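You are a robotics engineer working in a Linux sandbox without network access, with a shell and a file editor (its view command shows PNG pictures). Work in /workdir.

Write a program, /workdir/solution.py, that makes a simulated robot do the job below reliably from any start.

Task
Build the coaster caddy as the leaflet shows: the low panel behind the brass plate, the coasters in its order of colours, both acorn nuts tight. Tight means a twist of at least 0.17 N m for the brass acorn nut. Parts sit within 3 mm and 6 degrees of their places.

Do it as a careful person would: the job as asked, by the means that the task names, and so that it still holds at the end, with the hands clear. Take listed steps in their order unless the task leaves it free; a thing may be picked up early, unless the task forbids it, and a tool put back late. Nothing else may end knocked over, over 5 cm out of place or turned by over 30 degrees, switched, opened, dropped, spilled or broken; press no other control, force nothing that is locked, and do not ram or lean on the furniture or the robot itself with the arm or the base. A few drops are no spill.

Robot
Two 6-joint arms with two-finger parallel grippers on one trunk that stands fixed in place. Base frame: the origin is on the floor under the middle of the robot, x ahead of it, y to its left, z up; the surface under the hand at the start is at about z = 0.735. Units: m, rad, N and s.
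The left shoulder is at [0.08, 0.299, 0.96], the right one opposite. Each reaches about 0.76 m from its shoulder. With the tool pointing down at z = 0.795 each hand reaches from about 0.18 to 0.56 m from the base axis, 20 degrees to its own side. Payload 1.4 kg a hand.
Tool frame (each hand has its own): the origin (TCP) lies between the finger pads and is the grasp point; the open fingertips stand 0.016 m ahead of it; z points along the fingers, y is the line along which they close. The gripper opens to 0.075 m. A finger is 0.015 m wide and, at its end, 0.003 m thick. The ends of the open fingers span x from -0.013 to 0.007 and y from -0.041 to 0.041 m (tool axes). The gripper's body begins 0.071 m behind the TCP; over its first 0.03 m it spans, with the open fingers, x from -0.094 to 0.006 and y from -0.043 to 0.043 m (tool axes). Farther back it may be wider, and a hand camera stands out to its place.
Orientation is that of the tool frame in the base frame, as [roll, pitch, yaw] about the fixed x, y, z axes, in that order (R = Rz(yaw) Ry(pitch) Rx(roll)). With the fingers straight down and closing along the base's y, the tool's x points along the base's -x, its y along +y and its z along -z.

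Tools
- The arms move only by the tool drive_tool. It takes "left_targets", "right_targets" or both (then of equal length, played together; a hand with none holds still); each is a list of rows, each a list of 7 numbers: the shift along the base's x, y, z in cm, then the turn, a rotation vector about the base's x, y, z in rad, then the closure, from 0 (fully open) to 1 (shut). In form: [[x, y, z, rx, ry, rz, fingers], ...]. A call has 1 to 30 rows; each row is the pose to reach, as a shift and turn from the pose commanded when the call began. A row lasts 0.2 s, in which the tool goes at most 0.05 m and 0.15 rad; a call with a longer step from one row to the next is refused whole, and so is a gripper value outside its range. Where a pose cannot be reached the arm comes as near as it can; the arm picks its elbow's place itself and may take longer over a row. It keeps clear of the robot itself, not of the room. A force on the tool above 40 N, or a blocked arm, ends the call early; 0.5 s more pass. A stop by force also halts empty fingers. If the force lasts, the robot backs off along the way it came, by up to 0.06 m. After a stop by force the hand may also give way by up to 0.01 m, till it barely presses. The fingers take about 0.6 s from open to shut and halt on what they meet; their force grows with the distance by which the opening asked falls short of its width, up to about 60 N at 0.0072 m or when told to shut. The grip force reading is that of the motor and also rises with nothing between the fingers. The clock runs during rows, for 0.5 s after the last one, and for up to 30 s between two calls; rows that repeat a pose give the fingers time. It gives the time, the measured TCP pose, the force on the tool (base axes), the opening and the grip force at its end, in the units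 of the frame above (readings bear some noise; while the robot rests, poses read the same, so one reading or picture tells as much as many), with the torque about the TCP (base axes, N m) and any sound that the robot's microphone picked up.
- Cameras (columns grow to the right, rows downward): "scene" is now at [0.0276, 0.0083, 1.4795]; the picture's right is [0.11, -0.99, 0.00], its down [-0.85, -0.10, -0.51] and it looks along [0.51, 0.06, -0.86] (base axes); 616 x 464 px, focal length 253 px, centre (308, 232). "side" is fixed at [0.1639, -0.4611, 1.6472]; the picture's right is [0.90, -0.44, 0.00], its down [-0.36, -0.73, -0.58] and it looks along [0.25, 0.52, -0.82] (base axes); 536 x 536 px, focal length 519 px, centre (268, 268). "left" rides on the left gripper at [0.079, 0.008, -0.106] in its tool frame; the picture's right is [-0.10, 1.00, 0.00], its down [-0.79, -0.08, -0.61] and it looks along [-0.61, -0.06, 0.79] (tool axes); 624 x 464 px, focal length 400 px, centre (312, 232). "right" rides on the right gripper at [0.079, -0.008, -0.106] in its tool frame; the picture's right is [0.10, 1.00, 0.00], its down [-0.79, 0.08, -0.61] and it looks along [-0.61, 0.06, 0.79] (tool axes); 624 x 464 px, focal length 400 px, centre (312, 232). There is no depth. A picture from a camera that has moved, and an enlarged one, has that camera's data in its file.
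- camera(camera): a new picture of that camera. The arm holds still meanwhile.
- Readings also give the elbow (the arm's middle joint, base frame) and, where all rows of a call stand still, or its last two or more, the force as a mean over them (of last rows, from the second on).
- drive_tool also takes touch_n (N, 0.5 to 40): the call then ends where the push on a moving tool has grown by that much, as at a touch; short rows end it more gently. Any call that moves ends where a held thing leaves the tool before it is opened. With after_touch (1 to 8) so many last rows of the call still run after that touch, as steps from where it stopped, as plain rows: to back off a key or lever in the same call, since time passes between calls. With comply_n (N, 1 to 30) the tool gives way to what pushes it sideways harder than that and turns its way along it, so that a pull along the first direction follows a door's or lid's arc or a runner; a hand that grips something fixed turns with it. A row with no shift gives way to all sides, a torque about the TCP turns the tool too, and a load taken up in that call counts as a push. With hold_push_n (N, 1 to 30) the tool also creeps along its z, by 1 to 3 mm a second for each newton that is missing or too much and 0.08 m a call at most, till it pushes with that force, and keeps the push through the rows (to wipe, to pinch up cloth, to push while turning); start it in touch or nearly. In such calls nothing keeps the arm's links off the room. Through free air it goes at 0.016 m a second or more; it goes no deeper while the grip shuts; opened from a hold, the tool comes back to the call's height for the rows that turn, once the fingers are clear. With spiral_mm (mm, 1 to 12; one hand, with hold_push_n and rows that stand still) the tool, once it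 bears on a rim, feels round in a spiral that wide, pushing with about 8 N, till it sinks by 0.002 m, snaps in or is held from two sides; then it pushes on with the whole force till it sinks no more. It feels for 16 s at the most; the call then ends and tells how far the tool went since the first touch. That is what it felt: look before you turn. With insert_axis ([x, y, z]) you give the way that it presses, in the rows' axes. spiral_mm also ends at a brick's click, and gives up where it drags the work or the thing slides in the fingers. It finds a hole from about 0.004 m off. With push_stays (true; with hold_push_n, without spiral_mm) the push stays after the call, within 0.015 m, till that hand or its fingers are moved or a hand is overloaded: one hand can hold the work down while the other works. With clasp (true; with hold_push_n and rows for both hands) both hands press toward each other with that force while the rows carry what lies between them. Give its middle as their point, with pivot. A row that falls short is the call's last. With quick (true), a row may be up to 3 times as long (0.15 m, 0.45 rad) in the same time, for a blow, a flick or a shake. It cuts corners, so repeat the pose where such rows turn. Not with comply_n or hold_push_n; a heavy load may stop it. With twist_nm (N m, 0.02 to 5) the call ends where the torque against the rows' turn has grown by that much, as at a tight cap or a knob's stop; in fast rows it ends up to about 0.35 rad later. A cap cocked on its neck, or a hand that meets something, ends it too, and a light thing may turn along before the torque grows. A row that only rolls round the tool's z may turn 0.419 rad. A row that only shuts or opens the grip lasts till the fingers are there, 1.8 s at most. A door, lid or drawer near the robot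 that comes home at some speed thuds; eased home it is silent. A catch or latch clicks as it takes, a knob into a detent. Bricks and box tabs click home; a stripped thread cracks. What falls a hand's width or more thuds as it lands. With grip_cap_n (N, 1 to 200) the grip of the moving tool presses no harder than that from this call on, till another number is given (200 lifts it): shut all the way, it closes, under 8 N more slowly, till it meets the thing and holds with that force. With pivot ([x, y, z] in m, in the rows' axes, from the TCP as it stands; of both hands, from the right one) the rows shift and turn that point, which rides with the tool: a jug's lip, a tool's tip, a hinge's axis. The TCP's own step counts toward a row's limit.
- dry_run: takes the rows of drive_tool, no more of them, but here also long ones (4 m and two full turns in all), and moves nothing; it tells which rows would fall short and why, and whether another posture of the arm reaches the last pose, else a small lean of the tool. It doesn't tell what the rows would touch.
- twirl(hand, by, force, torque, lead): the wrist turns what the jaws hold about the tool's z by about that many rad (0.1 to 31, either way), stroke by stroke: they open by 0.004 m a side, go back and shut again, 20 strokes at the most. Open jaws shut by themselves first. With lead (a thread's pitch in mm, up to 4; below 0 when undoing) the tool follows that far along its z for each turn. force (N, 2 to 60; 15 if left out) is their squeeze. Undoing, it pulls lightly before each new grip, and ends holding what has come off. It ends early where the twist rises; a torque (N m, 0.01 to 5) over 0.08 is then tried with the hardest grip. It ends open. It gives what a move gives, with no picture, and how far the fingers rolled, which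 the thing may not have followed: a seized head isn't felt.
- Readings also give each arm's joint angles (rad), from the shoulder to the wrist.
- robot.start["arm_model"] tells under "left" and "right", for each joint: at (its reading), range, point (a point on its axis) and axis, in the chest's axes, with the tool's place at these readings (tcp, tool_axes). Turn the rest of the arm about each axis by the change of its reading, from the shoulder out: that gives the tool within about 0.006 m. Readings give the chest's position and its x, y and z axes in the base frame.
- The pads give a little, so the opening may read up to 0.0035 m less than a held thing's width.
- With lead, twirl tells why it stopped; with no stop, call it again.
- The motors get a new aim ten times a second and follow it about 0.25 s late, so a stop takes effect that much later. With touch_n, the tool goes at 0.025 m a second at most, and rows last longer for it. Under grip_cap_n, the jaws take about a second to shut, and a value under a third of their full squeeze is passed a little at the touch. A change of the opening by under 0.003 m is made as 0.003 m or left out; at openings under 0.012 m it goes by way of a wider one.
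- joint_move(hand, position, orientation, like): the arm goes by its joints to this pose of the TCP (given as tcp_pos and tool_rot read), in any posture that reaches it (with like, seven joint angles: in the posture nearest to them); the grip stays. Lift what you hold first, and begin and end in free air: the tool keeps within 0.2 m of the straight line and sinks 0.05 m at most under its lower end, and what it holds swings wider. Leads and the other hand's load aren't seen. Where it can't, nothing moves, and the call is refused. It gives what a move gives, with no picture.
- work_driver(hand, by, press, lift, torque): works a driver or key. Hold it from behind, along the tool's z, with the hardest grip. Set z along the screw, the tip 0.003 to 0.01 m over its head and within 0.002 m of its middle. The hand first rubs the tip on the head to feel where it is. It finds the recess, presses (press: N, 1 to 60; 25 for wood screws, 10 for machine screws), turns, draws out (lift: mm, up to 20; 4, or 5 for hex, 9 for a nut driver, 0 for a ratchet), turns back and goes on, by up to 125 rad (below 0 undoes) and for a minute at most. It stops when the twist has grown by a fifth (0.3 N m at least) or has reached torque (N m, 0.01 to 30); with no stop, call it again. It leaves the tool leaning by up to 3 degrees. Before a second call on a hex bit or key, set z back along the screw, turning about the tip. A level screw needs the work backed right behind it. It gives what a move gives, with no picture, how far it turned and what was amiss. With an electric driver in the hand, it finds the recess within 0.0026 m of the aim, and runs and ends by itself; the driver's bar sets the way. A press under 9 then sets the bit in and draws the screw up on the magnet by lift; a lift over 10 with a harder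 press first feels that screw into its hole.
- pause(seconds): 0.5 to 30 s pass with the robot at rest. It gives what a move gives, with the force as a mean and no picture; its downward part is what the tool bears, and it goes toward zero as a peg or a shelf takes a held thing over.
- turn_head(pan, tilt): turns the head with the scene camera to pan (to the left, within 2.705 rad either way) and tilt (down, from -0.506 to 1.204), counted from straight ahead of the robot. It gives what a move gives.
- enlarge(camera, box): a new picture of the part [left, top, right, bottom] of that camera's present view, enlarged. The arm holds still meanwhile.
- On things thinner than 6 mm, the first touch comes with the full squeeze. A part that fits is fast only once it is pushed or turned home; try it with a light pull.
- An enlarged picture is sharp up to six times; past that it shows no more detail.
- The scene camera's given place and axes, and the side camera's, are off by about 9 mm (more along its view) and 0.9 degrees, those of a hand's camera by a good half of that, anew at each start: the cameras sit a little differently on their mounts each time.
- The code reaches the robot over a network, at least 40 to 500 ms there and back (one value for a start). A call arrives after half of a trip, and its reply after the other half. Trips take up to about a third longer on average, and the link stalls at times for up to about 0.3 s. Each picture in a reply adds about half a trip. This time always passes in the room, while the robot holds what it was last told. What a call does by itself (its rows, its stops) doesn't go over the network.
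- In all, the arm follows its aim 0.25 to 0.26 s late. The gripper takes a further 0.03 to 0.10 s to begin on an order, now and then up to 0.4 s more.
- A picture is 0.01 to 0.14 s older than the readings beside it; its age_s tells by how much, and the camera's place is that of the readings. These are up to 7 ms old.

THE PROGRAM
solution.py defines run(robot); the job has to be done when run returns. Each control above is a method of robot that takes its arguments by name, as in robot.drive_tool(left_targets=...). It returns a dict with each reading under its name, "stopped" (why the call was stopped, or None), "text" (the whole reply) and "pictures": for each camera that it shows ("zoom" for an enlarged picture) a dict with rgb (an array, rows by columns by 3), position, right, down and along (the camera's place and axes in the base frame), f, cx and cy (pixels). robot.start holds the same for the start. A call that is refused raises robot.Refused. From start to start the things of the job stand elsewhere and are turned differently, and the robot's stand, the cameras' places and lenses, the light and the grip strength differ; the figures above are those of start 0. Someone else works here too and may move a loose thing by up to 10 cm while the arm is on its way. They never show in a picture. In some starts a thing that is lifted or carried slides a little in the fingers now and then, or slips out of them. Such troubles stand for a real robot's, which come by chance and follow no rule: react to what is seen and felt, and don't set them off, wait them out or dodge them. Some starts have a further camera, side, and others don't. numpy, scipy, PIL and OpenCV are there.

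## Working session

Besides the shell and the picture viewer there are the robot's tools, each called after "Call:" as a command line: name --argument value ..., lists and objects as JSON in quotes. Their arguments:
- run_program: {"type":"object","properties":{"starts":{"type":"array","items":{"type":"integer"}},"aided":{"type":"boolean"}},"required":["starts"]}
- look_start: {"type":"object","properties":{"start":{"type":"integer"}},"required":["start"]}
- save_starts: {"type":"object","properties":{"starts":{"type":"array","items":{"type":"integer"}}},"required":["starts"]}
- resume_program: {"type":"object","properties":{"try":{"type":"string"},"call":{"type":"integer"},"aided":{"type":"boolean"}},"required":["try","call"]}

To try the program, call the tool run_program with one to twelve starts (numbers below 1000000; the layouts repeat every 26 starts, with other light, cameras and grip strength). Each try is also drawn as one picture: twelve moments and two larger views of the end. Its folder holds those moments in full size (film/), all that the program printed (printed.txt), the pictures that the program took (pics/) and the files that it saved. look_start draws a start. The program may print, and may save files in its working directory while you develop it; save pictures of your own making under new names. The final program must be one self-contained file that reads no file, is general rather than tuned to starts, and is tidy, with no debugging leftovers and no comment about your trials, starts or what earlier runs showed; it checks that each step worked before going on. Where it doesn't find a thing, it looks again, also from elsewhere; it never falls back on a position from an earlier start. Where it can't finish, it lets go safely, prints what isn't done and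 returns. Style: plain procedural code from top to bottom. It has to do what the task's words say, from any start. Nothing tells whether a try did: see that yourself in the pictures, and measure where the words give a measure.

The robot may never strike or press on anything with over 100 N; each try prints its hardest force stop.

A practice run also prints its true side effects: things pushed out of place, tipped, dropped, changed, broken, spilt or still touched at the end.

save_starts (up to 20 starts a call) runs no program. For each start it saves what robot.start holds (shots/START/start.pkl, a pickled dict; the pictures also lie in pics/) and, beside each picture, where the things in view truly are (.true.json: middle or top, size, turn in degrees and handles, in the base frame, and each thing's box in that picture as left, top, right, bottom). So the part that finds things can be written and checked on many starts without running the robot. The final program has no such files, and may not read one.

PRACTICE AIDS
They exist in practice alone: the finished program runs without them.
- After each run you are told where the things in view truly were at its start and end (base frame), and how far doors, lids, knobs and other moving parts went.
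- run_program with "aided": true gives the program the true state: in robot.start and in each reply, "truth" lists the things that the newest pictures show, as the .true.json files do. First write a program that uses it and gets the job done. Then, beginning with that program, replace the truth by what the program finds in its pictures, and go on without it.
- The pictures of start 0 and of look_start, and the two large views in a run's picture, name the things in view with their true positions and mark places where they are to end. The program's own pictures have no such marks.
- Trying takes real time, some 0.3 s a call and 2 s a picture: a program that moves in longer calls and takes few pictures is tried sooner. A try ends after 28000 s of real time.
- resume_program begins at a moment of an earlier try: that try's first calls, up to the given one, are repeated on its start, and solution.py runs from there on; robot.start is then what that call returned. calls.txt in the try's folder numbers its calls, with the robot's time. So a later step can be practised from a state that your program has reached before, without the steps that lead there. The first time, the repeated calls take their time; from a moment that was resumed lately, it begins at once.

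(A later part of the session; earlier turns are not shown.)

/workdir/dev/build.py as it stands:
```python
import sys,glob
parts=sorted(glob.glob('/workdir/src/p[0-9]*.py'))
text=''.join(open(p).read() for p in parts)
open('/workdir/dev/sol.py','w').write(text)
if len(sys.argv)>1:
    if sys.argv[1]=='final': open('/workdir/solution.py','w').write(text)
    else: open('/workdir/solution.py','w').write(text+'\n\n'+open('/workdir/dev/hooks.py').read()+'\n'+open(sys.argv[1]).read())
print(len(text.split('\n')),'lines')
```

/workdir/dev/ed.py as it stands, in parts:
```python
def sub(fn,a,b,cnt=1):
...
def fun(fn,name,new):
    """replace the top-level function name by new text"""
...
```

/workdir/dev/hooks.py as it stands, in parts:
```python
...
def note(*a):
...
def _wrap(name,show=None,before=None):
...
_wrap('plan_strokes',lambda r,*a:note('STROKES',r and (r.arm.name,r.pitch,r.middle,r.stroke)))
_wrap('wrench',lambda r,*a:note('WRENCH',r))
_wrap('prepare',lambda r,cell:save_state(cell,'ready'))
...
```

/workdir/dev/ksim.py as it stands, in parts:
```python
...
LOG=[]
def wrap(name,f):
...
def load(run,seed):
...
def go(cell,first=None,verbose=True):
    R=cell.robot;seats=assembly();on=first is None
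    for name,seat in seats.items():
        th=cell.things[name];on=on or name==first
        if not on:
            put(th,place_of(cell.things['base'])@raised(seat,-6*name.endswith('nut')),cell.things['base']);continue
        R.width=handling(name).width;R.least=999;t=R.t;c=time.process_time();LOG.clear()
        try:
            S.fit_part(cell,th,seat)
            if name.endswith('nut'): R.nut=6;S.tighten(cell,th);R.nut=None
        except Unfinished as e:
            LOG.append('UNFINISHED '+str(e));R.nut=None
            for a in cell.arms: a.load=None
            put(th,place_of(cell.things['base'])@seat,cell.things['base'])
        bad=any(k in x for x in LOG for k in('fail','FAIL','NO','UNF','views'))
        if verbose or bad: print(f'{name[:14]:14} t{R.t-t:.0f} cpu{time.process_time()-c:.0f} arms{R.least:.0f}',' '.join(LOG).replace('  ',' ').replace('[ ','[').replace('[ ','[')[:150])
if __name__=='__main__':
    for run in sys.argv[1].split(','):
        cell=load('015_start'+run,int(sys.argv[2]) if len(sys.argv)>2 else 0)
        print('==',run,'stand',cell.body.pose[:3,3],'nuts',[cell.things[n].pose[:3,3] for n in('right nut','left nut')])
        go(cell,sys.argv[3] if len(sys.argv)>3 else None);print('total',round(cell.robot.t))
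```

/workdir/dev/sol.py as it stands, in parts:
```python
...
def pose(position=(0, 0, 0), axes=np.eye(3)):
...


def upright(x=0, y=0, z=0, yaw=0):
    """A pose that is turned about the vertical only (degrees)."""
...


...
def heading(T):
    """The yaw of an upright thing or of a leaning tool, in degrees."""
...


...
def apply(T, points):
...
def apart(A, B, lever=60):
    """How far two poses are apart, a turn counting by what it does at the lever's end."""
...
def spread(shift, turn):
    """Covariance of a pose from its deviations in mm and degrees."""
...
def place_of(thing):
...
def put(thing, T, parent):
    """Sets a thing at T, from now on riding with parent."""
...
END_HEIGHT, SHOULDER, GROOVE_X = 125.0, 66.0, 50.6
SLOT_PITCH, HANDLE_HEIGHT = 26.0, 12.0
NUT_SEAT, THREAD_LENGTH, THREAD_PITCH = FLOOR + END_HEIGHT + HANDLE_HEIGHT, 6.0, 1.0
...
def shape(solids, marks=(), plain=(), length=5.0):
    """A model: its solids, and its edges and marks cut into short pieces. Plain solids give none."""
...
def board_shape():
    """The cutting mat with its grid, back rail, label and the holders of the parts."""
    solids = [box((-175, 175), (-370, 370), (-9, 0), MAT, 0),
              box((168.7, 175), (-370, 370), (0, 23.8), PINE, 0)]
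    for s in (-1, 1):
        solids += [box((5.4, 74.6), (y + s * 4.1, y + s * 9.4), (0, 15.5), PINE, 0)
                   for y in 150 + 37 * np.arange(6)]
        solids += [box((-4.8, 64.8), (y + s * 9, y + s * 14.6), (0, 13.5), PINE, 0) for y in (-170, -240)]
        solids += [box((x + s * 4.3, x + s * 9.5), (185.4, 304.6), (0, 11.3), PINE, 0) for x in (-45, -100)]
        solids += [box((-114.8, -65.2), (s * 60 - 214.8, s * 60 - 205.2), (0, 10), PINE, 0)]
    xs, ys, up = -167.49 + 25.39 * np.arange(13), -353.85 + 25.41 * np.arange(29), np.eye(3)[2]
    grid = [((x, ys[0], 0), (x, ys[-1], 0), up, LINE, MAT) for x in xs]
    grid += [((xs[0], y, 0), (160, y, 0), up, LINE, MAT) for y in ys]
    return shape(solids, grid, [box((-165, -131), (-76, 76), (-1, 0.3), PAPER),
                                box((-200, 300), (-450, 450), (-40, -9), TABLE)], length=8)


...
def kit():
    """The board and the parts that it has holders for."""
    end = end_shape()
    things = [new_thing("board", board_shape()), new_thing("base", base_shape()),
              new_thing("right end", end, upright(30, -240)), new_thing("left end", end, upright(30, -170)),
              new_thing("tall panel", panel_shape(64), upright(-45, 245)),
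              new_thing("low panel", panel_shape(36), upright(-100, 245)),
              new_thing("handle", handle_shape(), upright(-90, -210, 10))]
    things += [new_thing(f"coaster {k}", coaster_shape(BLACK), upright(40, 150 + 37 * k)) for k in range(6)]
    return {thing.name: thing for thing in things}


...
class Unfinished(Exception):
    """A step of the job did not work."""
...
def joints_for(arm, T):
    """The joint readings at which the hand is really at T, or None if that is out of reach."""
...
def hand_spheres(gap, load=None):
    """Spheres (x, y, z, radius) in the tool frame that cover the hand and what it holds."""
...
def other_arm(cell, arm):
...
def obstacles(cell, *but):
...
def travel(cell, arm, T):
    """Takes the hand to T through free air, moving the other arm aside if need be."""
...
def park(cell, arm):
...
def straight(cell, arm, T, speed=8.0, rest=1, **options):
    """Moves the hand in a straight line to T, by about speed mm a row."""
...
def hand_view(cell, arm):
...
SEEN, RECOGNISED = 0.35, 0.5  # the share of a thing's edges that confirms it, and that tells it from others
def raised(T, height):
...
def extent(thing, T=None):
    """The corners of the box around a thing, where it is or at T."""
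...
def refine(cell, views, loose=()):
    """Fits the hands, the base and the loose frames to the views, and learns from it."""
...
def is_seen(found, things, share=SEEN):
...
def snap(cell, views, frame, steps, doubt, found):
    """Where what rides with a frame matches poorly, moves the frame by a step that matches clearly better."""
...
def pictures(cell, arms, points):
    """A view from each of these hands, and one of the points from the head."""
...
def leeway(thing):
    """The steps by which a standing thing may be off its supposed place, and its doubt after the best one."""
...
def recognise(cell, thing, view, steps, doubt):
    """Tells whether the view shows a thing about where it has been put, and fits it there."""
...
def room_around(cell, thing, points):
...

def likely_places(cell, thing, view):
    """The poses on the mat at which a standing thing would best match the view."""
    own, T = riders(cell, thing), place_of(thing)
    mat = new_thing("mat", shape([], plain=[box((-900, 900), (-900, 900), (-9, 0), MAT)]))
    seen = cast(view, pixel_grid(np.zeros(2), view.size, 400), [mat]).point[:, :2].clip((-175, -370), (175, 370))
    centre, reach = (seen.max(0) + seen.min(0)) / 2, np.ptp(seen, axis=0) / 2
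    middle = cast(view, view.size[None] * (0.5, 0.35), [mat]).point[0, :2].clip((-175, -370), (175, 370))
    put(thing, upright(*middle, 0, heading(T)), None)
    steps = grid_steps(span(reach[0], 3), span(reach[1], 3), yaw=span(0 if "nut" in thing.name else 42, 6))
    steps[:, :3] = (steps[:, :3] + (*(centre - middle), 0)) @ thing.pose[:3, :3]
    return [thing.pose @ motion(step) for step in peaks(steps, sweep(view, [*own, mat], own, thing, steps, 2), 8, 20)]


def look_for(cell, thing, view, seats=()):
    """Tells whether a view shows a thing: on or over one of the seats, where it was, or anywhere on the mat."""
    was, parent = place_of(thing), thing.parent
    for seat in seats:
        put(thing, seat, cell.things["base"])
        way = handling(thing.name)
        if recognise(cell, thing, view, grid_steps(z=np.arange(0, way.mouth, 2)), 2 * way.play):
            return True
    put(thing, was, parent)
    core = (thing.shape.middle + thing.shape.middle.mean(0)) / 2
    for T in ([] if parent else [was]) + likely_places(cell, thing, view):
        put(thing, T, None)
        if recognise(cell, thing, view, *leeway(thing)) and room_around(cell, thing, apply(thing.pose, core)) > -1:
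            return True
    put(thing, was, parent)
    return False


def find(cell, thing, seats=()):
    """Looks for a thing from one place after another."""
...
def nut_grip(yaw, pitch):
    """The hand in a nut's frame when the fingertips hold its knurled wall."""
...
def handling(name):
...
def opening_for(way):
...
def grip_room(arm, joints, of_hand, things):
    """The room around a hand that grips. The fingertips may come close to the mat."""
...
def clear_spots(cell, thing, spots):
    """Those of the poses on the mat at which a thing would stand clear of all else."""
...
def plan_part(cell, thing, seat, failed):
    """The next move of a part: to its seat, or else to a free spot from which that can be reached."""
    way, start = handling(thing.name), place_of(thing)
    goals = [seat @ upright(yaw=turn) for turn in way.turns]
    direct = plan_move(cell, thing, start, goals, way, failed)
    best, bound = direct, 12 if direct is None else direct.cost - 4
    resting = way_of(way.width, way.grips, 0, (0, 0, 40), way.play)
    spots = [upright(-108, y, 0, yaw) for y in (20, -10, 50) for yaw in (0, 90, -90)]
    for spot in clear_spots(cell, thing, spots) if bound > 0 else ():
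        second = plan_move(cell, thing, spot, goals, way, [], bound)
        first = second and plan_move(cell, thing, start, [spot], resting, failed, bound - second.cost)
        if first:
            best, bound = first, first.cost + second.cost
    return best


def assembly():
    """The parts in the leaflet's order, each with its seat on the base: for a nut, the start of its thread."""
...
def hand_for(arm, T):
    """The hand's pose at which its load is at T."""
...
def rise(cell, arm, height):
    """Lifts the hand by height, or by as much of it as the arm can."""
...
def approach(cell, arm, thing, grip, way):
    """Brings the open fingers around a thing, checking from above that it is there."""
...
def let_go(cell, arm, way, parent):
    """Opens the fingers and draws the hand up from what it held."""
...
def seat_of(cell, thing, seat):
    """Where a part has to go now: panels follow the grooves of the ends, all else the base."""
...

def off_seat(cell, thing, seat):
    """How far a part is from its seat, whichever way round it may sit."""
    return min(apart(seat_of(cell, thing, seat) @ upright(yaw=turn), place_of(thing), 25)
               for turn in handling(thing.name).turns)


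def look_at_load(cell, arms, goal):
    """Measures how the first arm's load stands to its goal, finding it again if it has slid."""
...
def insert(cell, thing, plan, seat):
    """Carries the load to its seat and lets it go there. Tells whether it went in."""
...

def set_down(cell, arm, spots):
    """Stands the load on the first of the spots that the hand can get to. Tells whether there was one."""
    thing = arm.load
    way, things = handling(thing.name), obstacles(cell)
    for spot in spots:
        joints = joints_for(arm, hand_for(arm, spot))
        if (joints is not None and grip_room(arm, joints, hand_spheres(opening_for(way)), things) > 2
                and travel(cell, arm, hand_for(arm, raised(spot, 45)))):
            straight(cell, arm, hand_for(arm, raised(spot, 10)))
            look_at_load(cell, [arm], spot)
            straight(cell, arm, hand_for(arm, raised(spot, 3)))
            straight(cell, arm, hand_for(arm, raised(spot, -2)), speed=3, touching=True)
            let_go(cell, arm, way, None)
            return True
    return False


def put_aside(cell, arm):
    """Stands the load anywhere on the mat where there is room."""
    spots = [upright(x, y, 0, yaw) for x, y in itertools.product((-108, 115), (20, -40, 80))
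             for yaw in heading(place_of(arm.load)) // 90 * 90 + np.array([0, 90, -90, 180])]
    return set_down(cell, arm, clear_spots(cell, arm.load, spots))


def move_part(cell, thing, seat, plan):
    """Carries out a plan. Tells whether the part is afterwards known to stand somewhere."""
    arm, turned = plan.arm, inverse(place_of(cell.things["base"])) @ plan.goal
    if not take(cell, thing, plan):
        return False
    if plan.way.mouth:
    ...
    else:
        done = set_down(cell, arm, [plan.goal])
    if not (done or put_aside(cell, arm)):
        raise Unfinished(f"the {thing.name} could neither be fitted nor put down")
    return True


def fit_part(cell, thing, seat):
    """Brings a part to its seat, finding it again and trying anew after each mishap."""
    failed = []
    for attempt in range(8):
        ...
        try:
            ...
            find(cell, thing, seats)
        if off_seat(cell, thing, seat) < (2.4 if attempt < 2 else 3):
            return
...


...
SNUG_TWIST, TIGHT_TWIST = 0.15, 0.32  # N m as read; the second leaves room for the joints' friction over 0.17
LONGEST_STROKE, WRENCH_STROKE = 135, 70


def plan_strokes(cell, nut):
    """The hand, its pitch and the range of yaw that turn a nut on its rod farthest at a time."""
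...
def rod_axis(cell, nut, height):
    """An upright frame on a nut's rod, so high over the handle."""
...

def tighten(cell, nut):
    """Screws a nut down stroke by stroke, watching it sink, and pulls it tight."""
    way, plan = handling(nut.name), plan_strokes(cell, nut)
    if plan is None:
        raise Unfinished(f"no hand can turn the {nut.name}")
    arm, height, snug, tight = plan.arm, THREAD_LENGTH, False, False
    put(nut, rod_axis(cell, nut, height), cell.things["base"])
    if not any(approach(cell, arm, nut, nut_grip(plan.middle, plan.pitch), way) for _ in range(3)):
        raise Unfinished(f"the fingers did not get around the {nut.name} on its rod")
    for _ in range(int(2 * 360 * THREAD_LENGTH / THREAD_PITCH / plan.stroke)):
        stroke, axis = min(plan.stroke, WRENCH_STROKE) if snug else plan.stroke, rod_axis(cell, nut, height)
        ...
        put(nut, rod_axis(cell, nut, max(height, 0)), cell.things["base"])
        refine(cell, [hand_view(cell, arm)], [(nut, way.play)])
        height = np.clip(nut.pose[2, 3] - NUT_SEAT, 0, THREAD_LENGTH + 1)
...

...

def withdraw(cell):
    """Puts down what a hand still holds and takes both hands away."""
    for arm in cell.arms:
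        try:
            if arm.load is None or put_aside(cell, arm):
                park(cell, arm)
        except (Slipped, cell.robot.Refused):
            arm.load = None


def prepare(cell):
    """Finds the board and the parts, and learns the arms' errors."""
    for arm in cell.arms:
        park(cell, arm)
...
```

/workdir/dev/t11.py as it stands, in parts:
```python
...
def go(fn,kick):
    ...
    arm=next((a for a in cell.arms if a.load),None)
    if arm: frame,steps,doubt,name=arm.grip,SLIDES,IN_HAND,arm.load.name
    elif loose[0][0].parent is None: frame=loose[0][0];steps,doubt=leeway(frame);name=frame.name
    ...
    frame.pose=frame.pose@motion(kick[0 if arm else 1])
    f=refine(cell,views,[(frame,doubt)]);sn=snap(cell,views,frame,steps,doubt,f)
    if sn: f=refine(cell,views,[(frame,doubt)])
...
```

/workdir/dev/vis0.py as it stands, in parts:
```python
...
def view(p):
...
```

```bash
cd /workdir/dev; cat > /tmp/edit3.py <<'E'
import sys; sys.path.insert(0,'/workdir/dev')
from ed import *
fun('p7','set_down','''
def set_down(cell, arm, spots):
    """Stands the load on the first of the spots that the hand can get to. Tells whether there was one."""
    thing = arm.load
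    way, things = handling(thing.name), obstacles(cell)
    park(cell, other_arm(cell, arm))
    for spot in spots:
        joints = joints_for(arm, hand_for(arm, spot))
        if (joints is not None and grip_room(arm, joints, hand_spheres(opening_for(way)), things) > 2
                and travel(cell, arm, hand_for(arm, raised(spot, 45)))):
            straight(cell, arm, hand_for(arm, raised(spot, 10)))
            look_at_load(cell, [arm], spot)
            straight(cell, arm, hand_for(arm, raised(spot, 3)))
            straight(cell, arm, hand_for(arm, raised(spot, -2)), speed=3, touching=True)
            T = place_of(thing)
            if T[2, 3] < 3:
                let_go(cell, arm, way, None)
                thing.pose = upright(T[0, 3], T[1, 3], 0, heading(T))
                return True
            rise(cell, arm, 45)
    return False
''')
fun('p7','put_aside','''
def put_aside(cell, arm):
    """Stands the load anywhere on the mat where there is room."""
    spots = [upright(x, y, 0, yaw) for x, y in itertools.product((-108, -40, 50, 115), (20, -40, 80, -310, -130, 130))
             for yaw in round(heading(place_of(arm.load)) / 90) * 90 + np.array([0, 45, -45, 90, -90, 180])]
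    return set_down(cell, arm, clear_spots(cell, arm.load, spots))
''')
sub('p6','direct.cost - 4','direct.cost - 1 - 15 / way.width')
fun('p8','withdraw','''
def withdraw(cell):
    """Puts down what a hand still holds, if need be on what lies under it, and takes both hands away."""
    for arm in cell.arms:
        try:
            if arm.load and not put_aside(cell, arm):
                straight(cell, arm, raised(arm.hand.pose, -extent(arm.load)[:, 2].min()), touch_n=6)
                let_go(cell, arm, handling(arm.load.name), None)
        except (Slipped, cell.robot.Refused):
            arm.load = None
    for arm in cell.arms:
        park(cell, arm)
''')
sub('p8','refine(cell, [hand_view(cell, arm)], [(nut, way.play)])','refine(cell, [hand_view(cell, arm)], [(nut, ON_THREAD)])')
sub('p8','LONGEST_STROKE, WRENCH_STROKE = 135, 70\n','LONGEST_STROKE, WRENCH_STROKE = 135, 70\nON_THREAD = spread((0.2, 0.2, 0.5), 0.1)\n')
E
python3 /tmp/edit3.py; python3 build.py
cat > k2.py <<'E'
from ksim import *
# put_aside for every part after a failed insertion
def fail_enter(*a): return False
real=S.enter
for run in sys.argv[1].split(','):
    cell=load('015_start'+run,0);R=cell.robot
    for name,seat in assembly().items():
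        th=cell.things[name];R.width=handling(name).width;LOG.clear();n=[0];c=time.process_time()
        def enter(*a):
            n[0]+=1
            return real(*a) if n[0]>2 else False
        S.enter=enter
        try: S.fit_part(cell,th,seat);ok=True
        except Unfinished as e:
            ok=str(e)
            for a in cell.arms: a.load=None
        put(th,place_of(cell.things['base'])@raised(seat,-6*name.endswith('nut')),cell.things['base'])
        print(run,name[:14],ok,f'cpu{time.process_time()-c:.0f}',' '.join(x for x in LOG if 'INSERT' not in x).replace('  ',' ')[:130])
E
python3 - <<'E'
from ed import *
sub('/workdir/dev/ksim.py',"S.find=","wrap('set_down',lambda r,cell,arm,spots:f'down{cell.robot.cmd[arm.name][0,3]*0+arm.hand.pose[:2,3].round()}' if r else 'DOWN-FAIL')\nS.find=")
E
export OMP_NUM_THREADS=1; (python3 k2.py 0 > /tmp/k1.txt 2>&1 &  python3 k2.py 24 > /tmp/k2.txt 2>&1; wait); cat /tmp/k1.txt /tmp/k2.txt | cut -c1-190
```

```text
1761 lines
0 right end True cpu5 r[ 0  0 105]y-0p45c0.6r8 down[-108.  20.] r[ 0  0 105]y-0p35c0.7r8
0 left end True cpu10 r[ 0  0 105]y-0p30c0.5r8->[-108. -10.] down[-108. -10.] l[ 0  0 105]y180p30c0.5r8 down[-108.  20.] l[ 0  0 105]y180p40c0.5r8
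0 tall panel True cpu8 l[ 0 0 58]y-90p30c0.8r8 down[-108.  20.] l[ 0 15 58]y-90p30c0.9r8
0 low panel True cpu11 l[ 0 0 33]y-90p10c1.4r5 down[-108.  20.] l[ 0 0 33]y-90p20c0.8r8
0 first black co True cpu5 l[ 0 0 81]y-0p20c0.5r8 down[-108.  20.] l[ 0 0 81]y-0p30c0.5r8
0 second black c True cpu5 l[ 0 0 81]y-0p15c0.5r8 down[-108.  20.] l[-10  0 81]y-0p15c0.6r8
0 first green co True cpu5 l[ 0 0 81]y-0p35c0.5r8 down[-108.  20.] l[ 0 0 81]y-0p25c0.6r8
0 second green c True cpu6 l[ 0 0 81]y-0p15c0.4r8 down[-108.  20.] l[-10  0 81]y-0p15c0.6r8
0 first burgundy True cpu7 l[-30  0 81]y-0p45c2.1r4 down[-129.  -1.] r[-20  0 81]y-0p50c1.5r5
0 second burgund True cpu8 l[-30  0 81]y-0p50c1.8r5 down[-129.  -1.] l[-30  0 81]y-0p30c2.2r4
0 handle the handle could neither be fitted nor put down cpu6 l[ 0 0 14]y-90p35c0.5r8 DOWN-FAIL
0 right nut True cpu10 r[-4 -3 19]y40p25c0.6r8 down[-112.  17.] r[-1 -5 19]y80p25c0.6r8
0 left nut True cpu28 r[-5 2 19]y-20p25c0.5r8->[-108. -10.] down[-110. -15.] l[ 5 2 19]y-160p25c0.5r8 down[-113.  18.] l[ 2 -4 19]y120p25c0.5r8
24 right end True cpu5 r[ 0  0 105]y-0p35c0.5r8 down[-108.  20.] r[ 0  0 105]y-0p45c0.6r8
24 left end True cpu10 r[ 0  0 105]y-0p30c0.4r8->[-108.  50.] down[-108.  50.] l[ 0  0 105]y180p55c1.1r7 views2 views2 down[-108.  20.] l[12 0 96]y180p55
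24 tall panel True cpu12 l[ 0 0 58]y-90p30c0.4r8->[-108.  50.] down[-108.  50.] r[ 0 0 58]y90p50c1.3r8 down[-108.  20.] r[ 0 15 58]y90p55c1.8r5
24 low panel True cpu9 r[ 0 0 33]y90p50c1.3r5 down[-108.  80.] r[ 0 0 33]y90p15c0.8r8
24 first black co True cpu5 r[-10  0 81]y-0p35c0.8r8 down[-115.  13.] r[ 0 0 81]y-0p30c0.4r8
24 second black c True cpu4 r[-30  0 81]y-0p55c1.7r8 down[-129.  -1.] r[ 0 0 81]y-0p35c0.5r8
24 first green co True cpu4 r[-10  0 81]y-0p40c1.3r6 down[-115.  13.] r[ 0 0 81]y-0p20c0.5r8
24 second green c True cpu6 l[-30  0 81]y-0p55c1.8r7 views2 views2 down[-129.  41.] r[ 0 0 81]y-0p35c0.5r8
24 first burgundy True cpu5 r[-30  0 81]y-0p55c1.9r6 down[-129.  -1.] r[-20  0 81]y-0p55c2.3r3
24 second burgund True cpu6 l[-30  0 81]y-0p55c1.9r5 views2 views2 down[-129.  41.] l[-20  0 81]y-0p55c2.4r3 views2
24 handle the handle could neither be fitted nor put down cpu8 r[ 0 0 14]y-90p-25c0.5r8 DOWN-FAIL
24 right nut True cpu6 r[-4 3 19]y-40p25c0.6r8 views2 views2 down[-112.  23.] r[-2 -4 19]y60p25c0.6r8
24 left nut True cpu6 r[-5 4 18]y-40p35c0.8r7 down[-112.  15.] r[-6 2 18]y-20p35c0.8r7
```

```bash
cd /workdir/dev; cat > /tmp/edit4.py <<'E'
import sys; sys.path.insert(0,'/workdir/dev')
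from ed import *
sub('p1','SLOT_PITCH, HANDLE_HEIGHT = 26.0, 12.0','SLOT_PITCH, HANDLE_HEIGHT, BLOCK_HEIGHT = 26.0, 12.0, 10.0')
sub('p1','(s * 60 - 214.8, s * 60 - 205.2), (0, 10), PINE, 0)','(s * 60 - 214.8, s * 60 - 205.2), (0, BLOCK_HEIGHT), PINE, 0)')
sub('p1','upright(-90, -210, 10))]','upright(-90, -210, BLOCK_HEIGHT))]')
sub('p5','''def likely_places(cell, thing, view):
    """The poses on the mat at which a standing thing would best match the view."""''','''def is_possible(cell, thing):
    """Tells whether a thing would stand clear of the others where it has been put."""
    edges = thing.shape.middle
    return (room_around(cell, thing, apply(thing.pose, (edges + edges.mean(0)) / 2)) > -1
            and room_around(cell, thing, apply(raised(thing.pose, 4), edges)) > -2.5)


def likely_places(cell, thing, view, level):
    """The poses at this level over the mat at which a standing thing would best match the view."""''')
sub('p5','put(thing, upright(*middle, 0, heading(T)), None)','put(thing, upright(*middle, level, heading(T)), None)')
sub('p5','''    core = (thing.shape.middle + thing.shape.middle.mean(0)) / 2
    for T in ([] if parent else [was]) + likely_places(cell, thing, view):
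        put(thing, T, None)
        if recognise(cell, thing, view, *leeway(thing)) and room_around(cell, thing, apply(thing.pose, core)) > -1:
            return True
''','''    levels = (BLOCK_HEIGHT, 0) if thing.name == "handle" else (0,)
    for T in ([] if parent else [was]) + [T for level in levels for T in likely_places(cell, thing, view, level)]:
        put(thing, T, None)
        if recognise(cell, thing, view, *leeway(thing)) and is_possible(cell, thing):
            return True
''')
sub('p7','''            if T[2, 3] < 3:
                let_go(cell, arm, way, None)
                thing.pose = upright(T[0, 3], T[1, 3], 0, heading(T))''','''            if T[2, 3] < spot[2, 3] + 3:
                let_go(cell, arm, way, None)
                thing.pose = upright(T[0, 3], T[1, 3], spot[2, 3], heading(T))''')
fun('p7','put_aside','''
def put_aside(cell, arm):
    """Stands the load anywhere on the mat where there is room; the handle goes back on its blocks."""
    spots = [upright(x, y, 0, yaw) for x, y in itertools.product((-108, -40, 50, 115), (20, -40, 80, -310, -130, 130))
             for yaw in round(heading(place_of(arm.load)) / 90) * 90 + np.array([0, 45, -45, 90, -90, 180])]
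    if arm.load.name == "handle":
        spots = [kit()["handle"].pose @ upright(yaw=turn) for turn in (0, 180)]
    return set_down(cell, arm, clear_spots(cell, arm.load, spots))
''')
fun('p7','off_seat','''
def off_seat(cell, thing, seat):
    """How far a part's middle is from its place in a seat, whichever way round it may sit."""
    middle = pose((0, 0, thing.shape.high[2] / 2))
    return min(apart(seat_of(cell, thing, seat) @ upright(yaw=turn) @ middle, place_of(thing) @ middle, 25)
               for turn in np.arange(0, 360, 5) if thing.name.endswith("nut") or turn in handling(thing.name).turns)
''')
sub('p7','''               for turn in np.arange(0, 360, 5) if thing.name.endswith("nut") or turn in handling(thing.name).turns)''','''               for turn in (range(0, 360, 2) if thing.name.endswith("nut") else handling(thing.name).turns))''')
sub('p7','(2.4 if attempt < 2 else 3)','(2.6 if attempt < 2 else 3)')
E
python3 /tmp/edit4.py; python3 build.py; sed -i 's/frame,steps,doubt,name=arm.grip,SLIDES,IN_HAND,arm.load.name/frame,steps,doubt,name=arm.grip,SLIDES,IN_HAND,arm.load.name/; s/sn=snap(cell,views,frame,steps,doubt,f)/sn=snap(cell,views,frame,steps,AFTER_SLIDE if arm else doubt,f)/' t11.py
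export OMP_NUM_THREADS=1; (timeout 560 python3 t11.py 015_start5 > /tmp/k1.txt 2>&1 &  timeout 560 python3 t11.py 015_start24 > /tmp/k2.txt 2>&1; wait); cat /tmp/k1.txt; echo; cat /tmp/k2.txt | cut -c1-190
```

```text
1771 lines
Traceback (most recent call last):
  File "/workdir/dev/t11.py", line 17, in <module>
    a=go(fn,np.zeros((2,6)))
  File "/workdir/dev/t11.py", line 10, in go
    elif loose[0][0].parent is None: frame=loose[0][0];steps,doubt=leeway(frame);name=frame.name
         ~~~~~^^^
IndexError: tuple index out of range

Traceback (most recent call last):
  File "/workdir/dev/t11.py", line 17, in <module>
    a=go(fn,np.zeros((2,6)))
  File "/workdir/dev/t11.py", line 10, in go
    elif loose[0][0].parent is None: frame=loose[0][0];steps,doubt=leeway(frame);name=frame.name
         ~~~~~^^^
IndexError: tuple index out of range
```

```bash
cd /workdir/dev; sed -i 's/elif loose\[0\]\[0\].parent is None/elif loose and loose[0][0].parent is None/' t11.py
export OMP_NUM_THREADS=1; (timeout 560 python3 t11.py 015_start5 > /tmp/k1.txt 2>&1 &  timeout 560 python3 t11.py 015_start24 > /tmp/k2.txt 2>&1; wait); cat /tmp/k1.txt; echo; cat /tmp/k2.txt | cut -c1-190; ls /tmp/looks/015_start5 | wc -l
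```

```text
0104 left end         (True, 3)  0.66 kick [2.4 0.  3.6 1.8 0. ] 1 0.64 [ 1.2 -0.   0.4 -0.   0.1  0.1]
0176 tall panel       (True, 3)  0.78 kick [ 7.   0.  -0.4 -3.9  0. ] 1 0.76 [-2.   0.1  1.7  0.1  0.2  0.3]
0206 low panel        (True, 3)  0.96 kick [-1.6  0.   1.1 -1.   0. ] 0 0.96 [-1.3  0.   0.8  0.  -0.   0. ]
0336 first burgundy c (True, 3)  0.72 kick [-1.3  0.  -0.5 -3.8  0. ] 0 0.65 [ 0.4 -0.  -0.6  0.  -1.9  0. ]
0401 right nut        (False, 2)  0.84 kick [-0.2  3.6  0.   0.  -1.6] 0 0.84 [ 0.   0.  -0.   0.  -0.  -1.5]
0415 right nut        (True, 3)  0.82 kick [  3.4   0.   -0.2 -10.2   0. ] 1 0.84 [-0.4  0.  -0.1 -0.   2.3  0. ]
0420 right nut        (True, 3) FALSE 0.88 kick [-1.1  0.   1.9 -5.2  0. ] 1 0.84 [-0.2  0.  -0.  -0.   0.8  0. ]
0430 right nut        (True, 3)  0.81 kick [ 0.5  0.   1.1 -4.5  0. ] 0 0.80 [ 0.7 -0.   0.3  0.  -4.1  0. ]
0435 right nut        (True, 3) FALSE 0.84 kick [-2.4  0.  -0.6 -2.8  0. ] 1 0.83 [-0.2  0.   0.  -0.   1.   0. ]
0440 right nut        (True, 2)  0.36 kick [5.8 0.  0.  1.9 0. ] 0 0.23 [ 7.2  0.   1.5 -0.   2.2  0. ]
0462 right nut        (True, 3)  0.84 kick [-6.7  0.   5.6 -0.5  0. ] 1 0.82 [-0.9  0.1 -0.1 -0.   5.1  0. ]
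0472 right nut        (True, 3) FALSE 0.90 kick [4.6 0.  0.1 2.7 0. ] 1 0.90 [ 0.1 -0.   0.   0.  -0.5 -0. ]
0484 right nut        (True, 2)  0.53 kick [-5.3  0.  -2.   1.2  0. ] 1 0.56 [ 0.6  0.  -0.  -0.  -2.8 -0. ]
0500 right nut        (True, 3)  0.90 kick [ 3.5  0.  -1.3  4.7  0. ] 0 0.85 [-0.4  0.  -0.3 -0.   3.4  0. ]
0509 right nut        (True, 3)  0.73 kick [ 2.8  0.  -4.9  2.6  0. ] 1 0.82 [ 1.3  0.   0.  -0.  -6.7 -0. ]
0515 right nut        (True, 3)  0.71 kick [-2.1  0.   5.3 -7.8  0. ] 1 0.78 [ 0.4  0.1 -0.1 -0.  -2.6 -0. ]
0521 right nut        (True, 2)  0.40 kick [-2.7  0.   2.2  0.7  0. ] 0 0.26 [-2.6 -0.   2.3  0.   0.7  0. ]
0528 right nut        (False, 2)  0.85 kick [ 4.6  2.3  0.   0.  -1.3] 0 0.87 [ 0.   0.1  0.   0.  -0.  -1.2]
0537 right nut        (True, 3)  0.90 kick [ 2.7  0.   3.1 -0.6  0. ] 0 0.90 [ 0.2 -0.   0.1 -0.  -1.   0. ]
0543 right nut        (True, 3)  0.90 kick [ 0.8  0.   0.9 -5.   0. ] 0 0.80 [ 0.7  0.   0.4 -0.  -4.6 -0. ]
0547 right nut        (True, 3)  0.87 kick [-1.9  0.   8.  -9.2  0. ] 1 0.85 [-0.2  0.1 -0.  -0.   1.2  0. ]
0552 right nut        (True, 3) FALSE 0.85 kick [  4.7   0.   -4.  -13.1   0. ] 0 0.83 [ 0.4 -0.  -0.2  0.  -1.7 -0. ]
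0558 right nut        (True, 2)  0.72 kick [-4.7  0.   4.2  5.   0. ] 0 0.52 [-3.5  0.1  4.4 -0.   5.  -0. ]

0102 left end         (True, 3)  0.74 kick [-0.3  0.  -3.8 -0.6  0. ] 0 0.76 [ 0.7 -0.  -0.8  0.  -0.2  0. ]
0143 tall panel       (False, 2)  0.87 kick [ 3.6 -1.4  0.   0.  -2.5] 0 0.80 [ 2.4  0.   0.  -0.  -2.2  0. ]
0161 tall panel       (True, 2)  0.91 kick [ 3.5  0.   1.  -0.5  0. ] 0 0.81 [ 2.  -0.1 -1.5  0.  -0.1 -0. ]
0194 first black coas (False, 2)  0.62 kick [ 2.5 10.2  0.   0.  -1.7] 0 0.16 [ 3.2 10.3  0.  -0.7  0.1 -2.8]
0201 first black coas (True, 2)  0.67 kick [-5.   0.   2.4 -4.8  0. ] 1 0.73 [-2.2 -0.  -4.8 -0.  -3.1 -0. ]
0214 second black coa (False, 2)  0.54 kick [ 5.8 -0.2  0.   0.  -0.1] 0 0.71 [ 5.7  0.3  0.   0.1 -0.  -0.5]
0222 second black coa (True, 2)  0.75 kick [ 2.   0.  -1.7 -1.3  0. ] 0 0.68 [ 1.7 -0.  -1.1 -0.  -1.8 -0. ]
0225 second black coa (True, 2)  0.87 kick [ 3.3  0.  -2.4 -6.1  0. ] 0 0.76 [ 3.1  0.  -2.7 -0.  -5.8  0. ]
0235 first green coas (False, 2)  0.42 kick [-0.   3.6  0.   0.  -0.4] 1 0.75 [ 1.7 12.6 -0.1  8.  -0.   0.1]
0243 first green coas (True, 2)  0.69 kick [-2.5  0.   0.9  4.   0. ] 0 0.66 [-1.7 -0.   1.3  0.1  3.1  0. ]
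0270 second green coa (True, 3)  0.56 kick [-3.1  0.   0.3 -8.9  0. ] 0 0.45 [-4.  -0.1  1.1  0.  -9.3 -0. ]
0283 first burgundy c (False, 2)  0.60 kick [-6.5  4.4  0.   0.   0.3] 1 0.60 [ 2.9  0.1  0.   0.  -0.  -0.3]
0294 first burgundy c (True, 2)  0.37 kick [-2.7  0.  -0.1 -7.3  0. ] 0 0.21 [-2.8  0.1  0.  -0.  -7.6  0. ]
0311 first burgundy c (True, 2)  0.61 kick [ 2.   0.  -2.6 -1.4  0. ] 0 0.56 [ 1.1  0.1 -1.3 -0.1 -1.5  0.1]
0314 first burgundy c (True, 2)  0.45 kick [-1.8  0.  -0.8 -1.9  0. ] 0 0.23 [-2.7 -0.1 -1.5  0.1 -2.2 -0.1]
0334 second burgundy  (True, 3)  0.85 kick [-4.6  0.  -3.   2.1  0. ] 0 0.83 [-1.  -0.  -0.1  0.   1.   0. ]
0372 right nut        (False, 2)  0.85 kick [ 2.5 -7.   0.   0.  -1.8] 1 0.86 [ 0.  0. -0.  0. -0. -2.]
0379 right nut        (True, 2)  0.80 kick [ 0.2  0.  -5.4  0.2  0. ] 1 0.85 [-0.7  0.  -0.  -0.   4.4  0. ]
0382 right nut        (True, 2)  0.77 kick [ -2.5   0.    1.3 -14.1   0. ] 1 0.79 [ 0.6 -0.  -0.1  0.  -2.5 -0. ]
0386 right nut        (True, 2) FALSE 0.82 kick [  3.4   0.   -0.2 -10.2   0. ] 0 0.82 [ 0.1 -0.  -0.   0.  -0.4 -0. ]
0390 right nut        (True, 2)  0.58 kick [-1.1  0.   1.9 -5.2  0. ] 1 0.79 [ 2.2  0.  -0.1 -0.  -8.3  0. ]
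0393 right nut        (True, 2)  0.71 kick [-5.6  0.  -0.9 -5.   0. ] 1 0.74 [ 0.2 -0.  -0.4  0.   1.1  0. ]
0397 right nut        (True, 2)  0.68 kick [ 0.5  0.   1.1 -4.5  0. ] 0 0.59 [-0.1  0.   1.2 -0.  -4.5  0. ]
0402 right nut        (True, 2)  0.51 kick [-2.4  0.  -0.6 -2.8  0. ] 0 0.61 [-0.9 -0.   1.  -0.  -2.5  0. ]
193
```

```bash
cd /workdir/dev; python3 - <<'E'
from ed import *
fun('p5','look_at','''
def look_at(cell, arms, thing):
    """Measures a thing that stands free. Tells whether it is still there."""
    views, was, (steps, doubt) = pictures(cell, arms, extent(thing)), thing.pose, leeway(thing)
    found = refine(cell, views, [(thing, doubt)])
    there, fitted = is_seen(found, [thing]), thing.pose
    if thing.parent is None and snap(cell, views, thing, steps, doubt, found):
        if is_possible(cell, thing) and is_seen(refine(cell, views, [(thing, doubt)]), [thing], RECOGNISED):
            return True
    thing.pose = fitted if there else was
    return there
''')
E
python3 build.py; export OMP_NUM_THREADS=1; sed -i "s/go(cell,sys.argv\[3\] if len(sys.argv)>3 else None)/go(cell,sys.argv[3] if len(sys.argv)>3 else None,False)/" ksim.py; (python3 ksim.py 0,17,4 1 > /tmp/k1.txt 2>&1 &  python3 ksim.py 2,24,5 2 > /tmp/k2.txt 2>&1; wait); cat /tmp/k1.txt /tmp/k2.txt | cut -c1-180; cat e0.py
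```

```text
1772 lines
== 0 stand [-434.   -64.9 -744. ] nuts [array([ -15.1, -310.1,   -0. ]), array([  50., -310.,   -0.])]
total 1119
== 17 stand [-502.3  -10.  -744. ] nuts [array([  44.9, -327. ,   -0. ]), array([ -30.1, -329. ,   -0. ])]
total 1145
== 4 stand [-501.1   97.4 -744. ] nuts [array([ -15.1, -310. ,   -0. ]), array([  49.9, -310. ,   -0. ])]
total 1156
== 2 stand [-501.7   40.3 -744. ] nuts [array([  49.9, -309.9,   -0. ]), array([ -27.1, -314.9,   -0. ])]
total 1089
== 24 stand [-490.2  146.2 -744. ] nuts [array([  -0.1, -309. ,    0. ]), array([  68.9, -319.2,   -0. ])]
left end       t78 cpu9 arms116 r[0  0 105]y-0p30c0.4r8->[-108.  50.] down[-108.  50.] l[0  0 105]y180p55c1.1r7 views2
second green c t35 cpu4 arms97 l[-30  0 81]y-0p55c1.8r7 views2
second burgund t37 cpu4 arms108 l[-30  0 81]y-0p55c1.9r6 views2
right nut      t325 cpu10 arms89 r[-4 3 19]y-40p25c0.6r8 views2 strokes r p20 m7.5 s135
total 1151
== 5 stand [-511.7   42.5 -744. ] nuts [array([  49.9, -309.9,    0. ]), array([ -15.1, -309.9,    0. ])]
total 1111
```

```bash
cd /workdir/dev; python3 - <<'E'
from ed import *
sub('p8','''def tighten(cell, nut):
    """Screws a nut down stroke by stroke, watching it sink, and pulls it tight."""
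    way, plan = handling(nut.name), plan_strokes(cell, nut)
    if plan is None:
        raise Unfinished(f"no hand can turn the {nut.name}")
    arm, height, snug, tight = plan.arm, THREAD_LENGTH, False, False
    put(nut, rod_axis(cell, nut, height), cell.things["base"])
    if not any(approach(cell, arm, nut, nut_grip(plan.middle, plan.pitch), way) for _ in range(3)):
        raise Unfinished(f"the fingers did not get around the {nut.name} on its rod")
''','''def reach_nut(cell, nut):
    """Brings open fingers around a nut at the start of its thread. Returns the plan for its strokes."""
    for _ in range(3):
        put(nut, rod_axis(cell, nut, THREAD_LENGTH), cell.things["base"])
        plan = plan_strokes(cell, nut)
        if plan and approach(cell, plan.arm, nut, nut_grip(plan.middle, plan.pitch), handling(nut.name)):
            return plan
        find(cell, cell.things["base"])
    raise Unfinished(f"no hand got around the {nut.name} on its rod")


def tighten(cell, nut):
    """Screws a nut down stroke by stroke, watching it sink, and pulls it tight."""
    way, plan = handling(nut.name), reach_nut(cell, nut)
    arm, height, snug, tight = plan.arm, THREAD_LENGTH, False, False
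''')
sub('p7','''    if not (done or put_aside(cell, arm)):
        raise Unfinished(f"the {thing.name} could neither be fitted nor put down")
    return True
''','''    if not done:
        if not put_aside(cell, arm):
            raise Unfinished(f"the {thing.name} could neither be fitted nor put down")
        find(cell, cell.things["base"])
    return True
''')
sub('/workdir/dev/hooks.py',"_wrap('wrench'","_wrap('watch',lambda r,*a:len(r)==2 or note('NO WATCHER'))\n_wrap('wrench'")
E
python3 build.py e0.py; export OMP_NUM_THREADS=1; python3 ksim.py 0 1 handle
```

```text
1780 lines
== 0 stand [-434.   -64.9 -744. ] nuts [array([ -15.1, -310.1,   -0. ]), array([  50., -310.,   -0.])]
total 706
```

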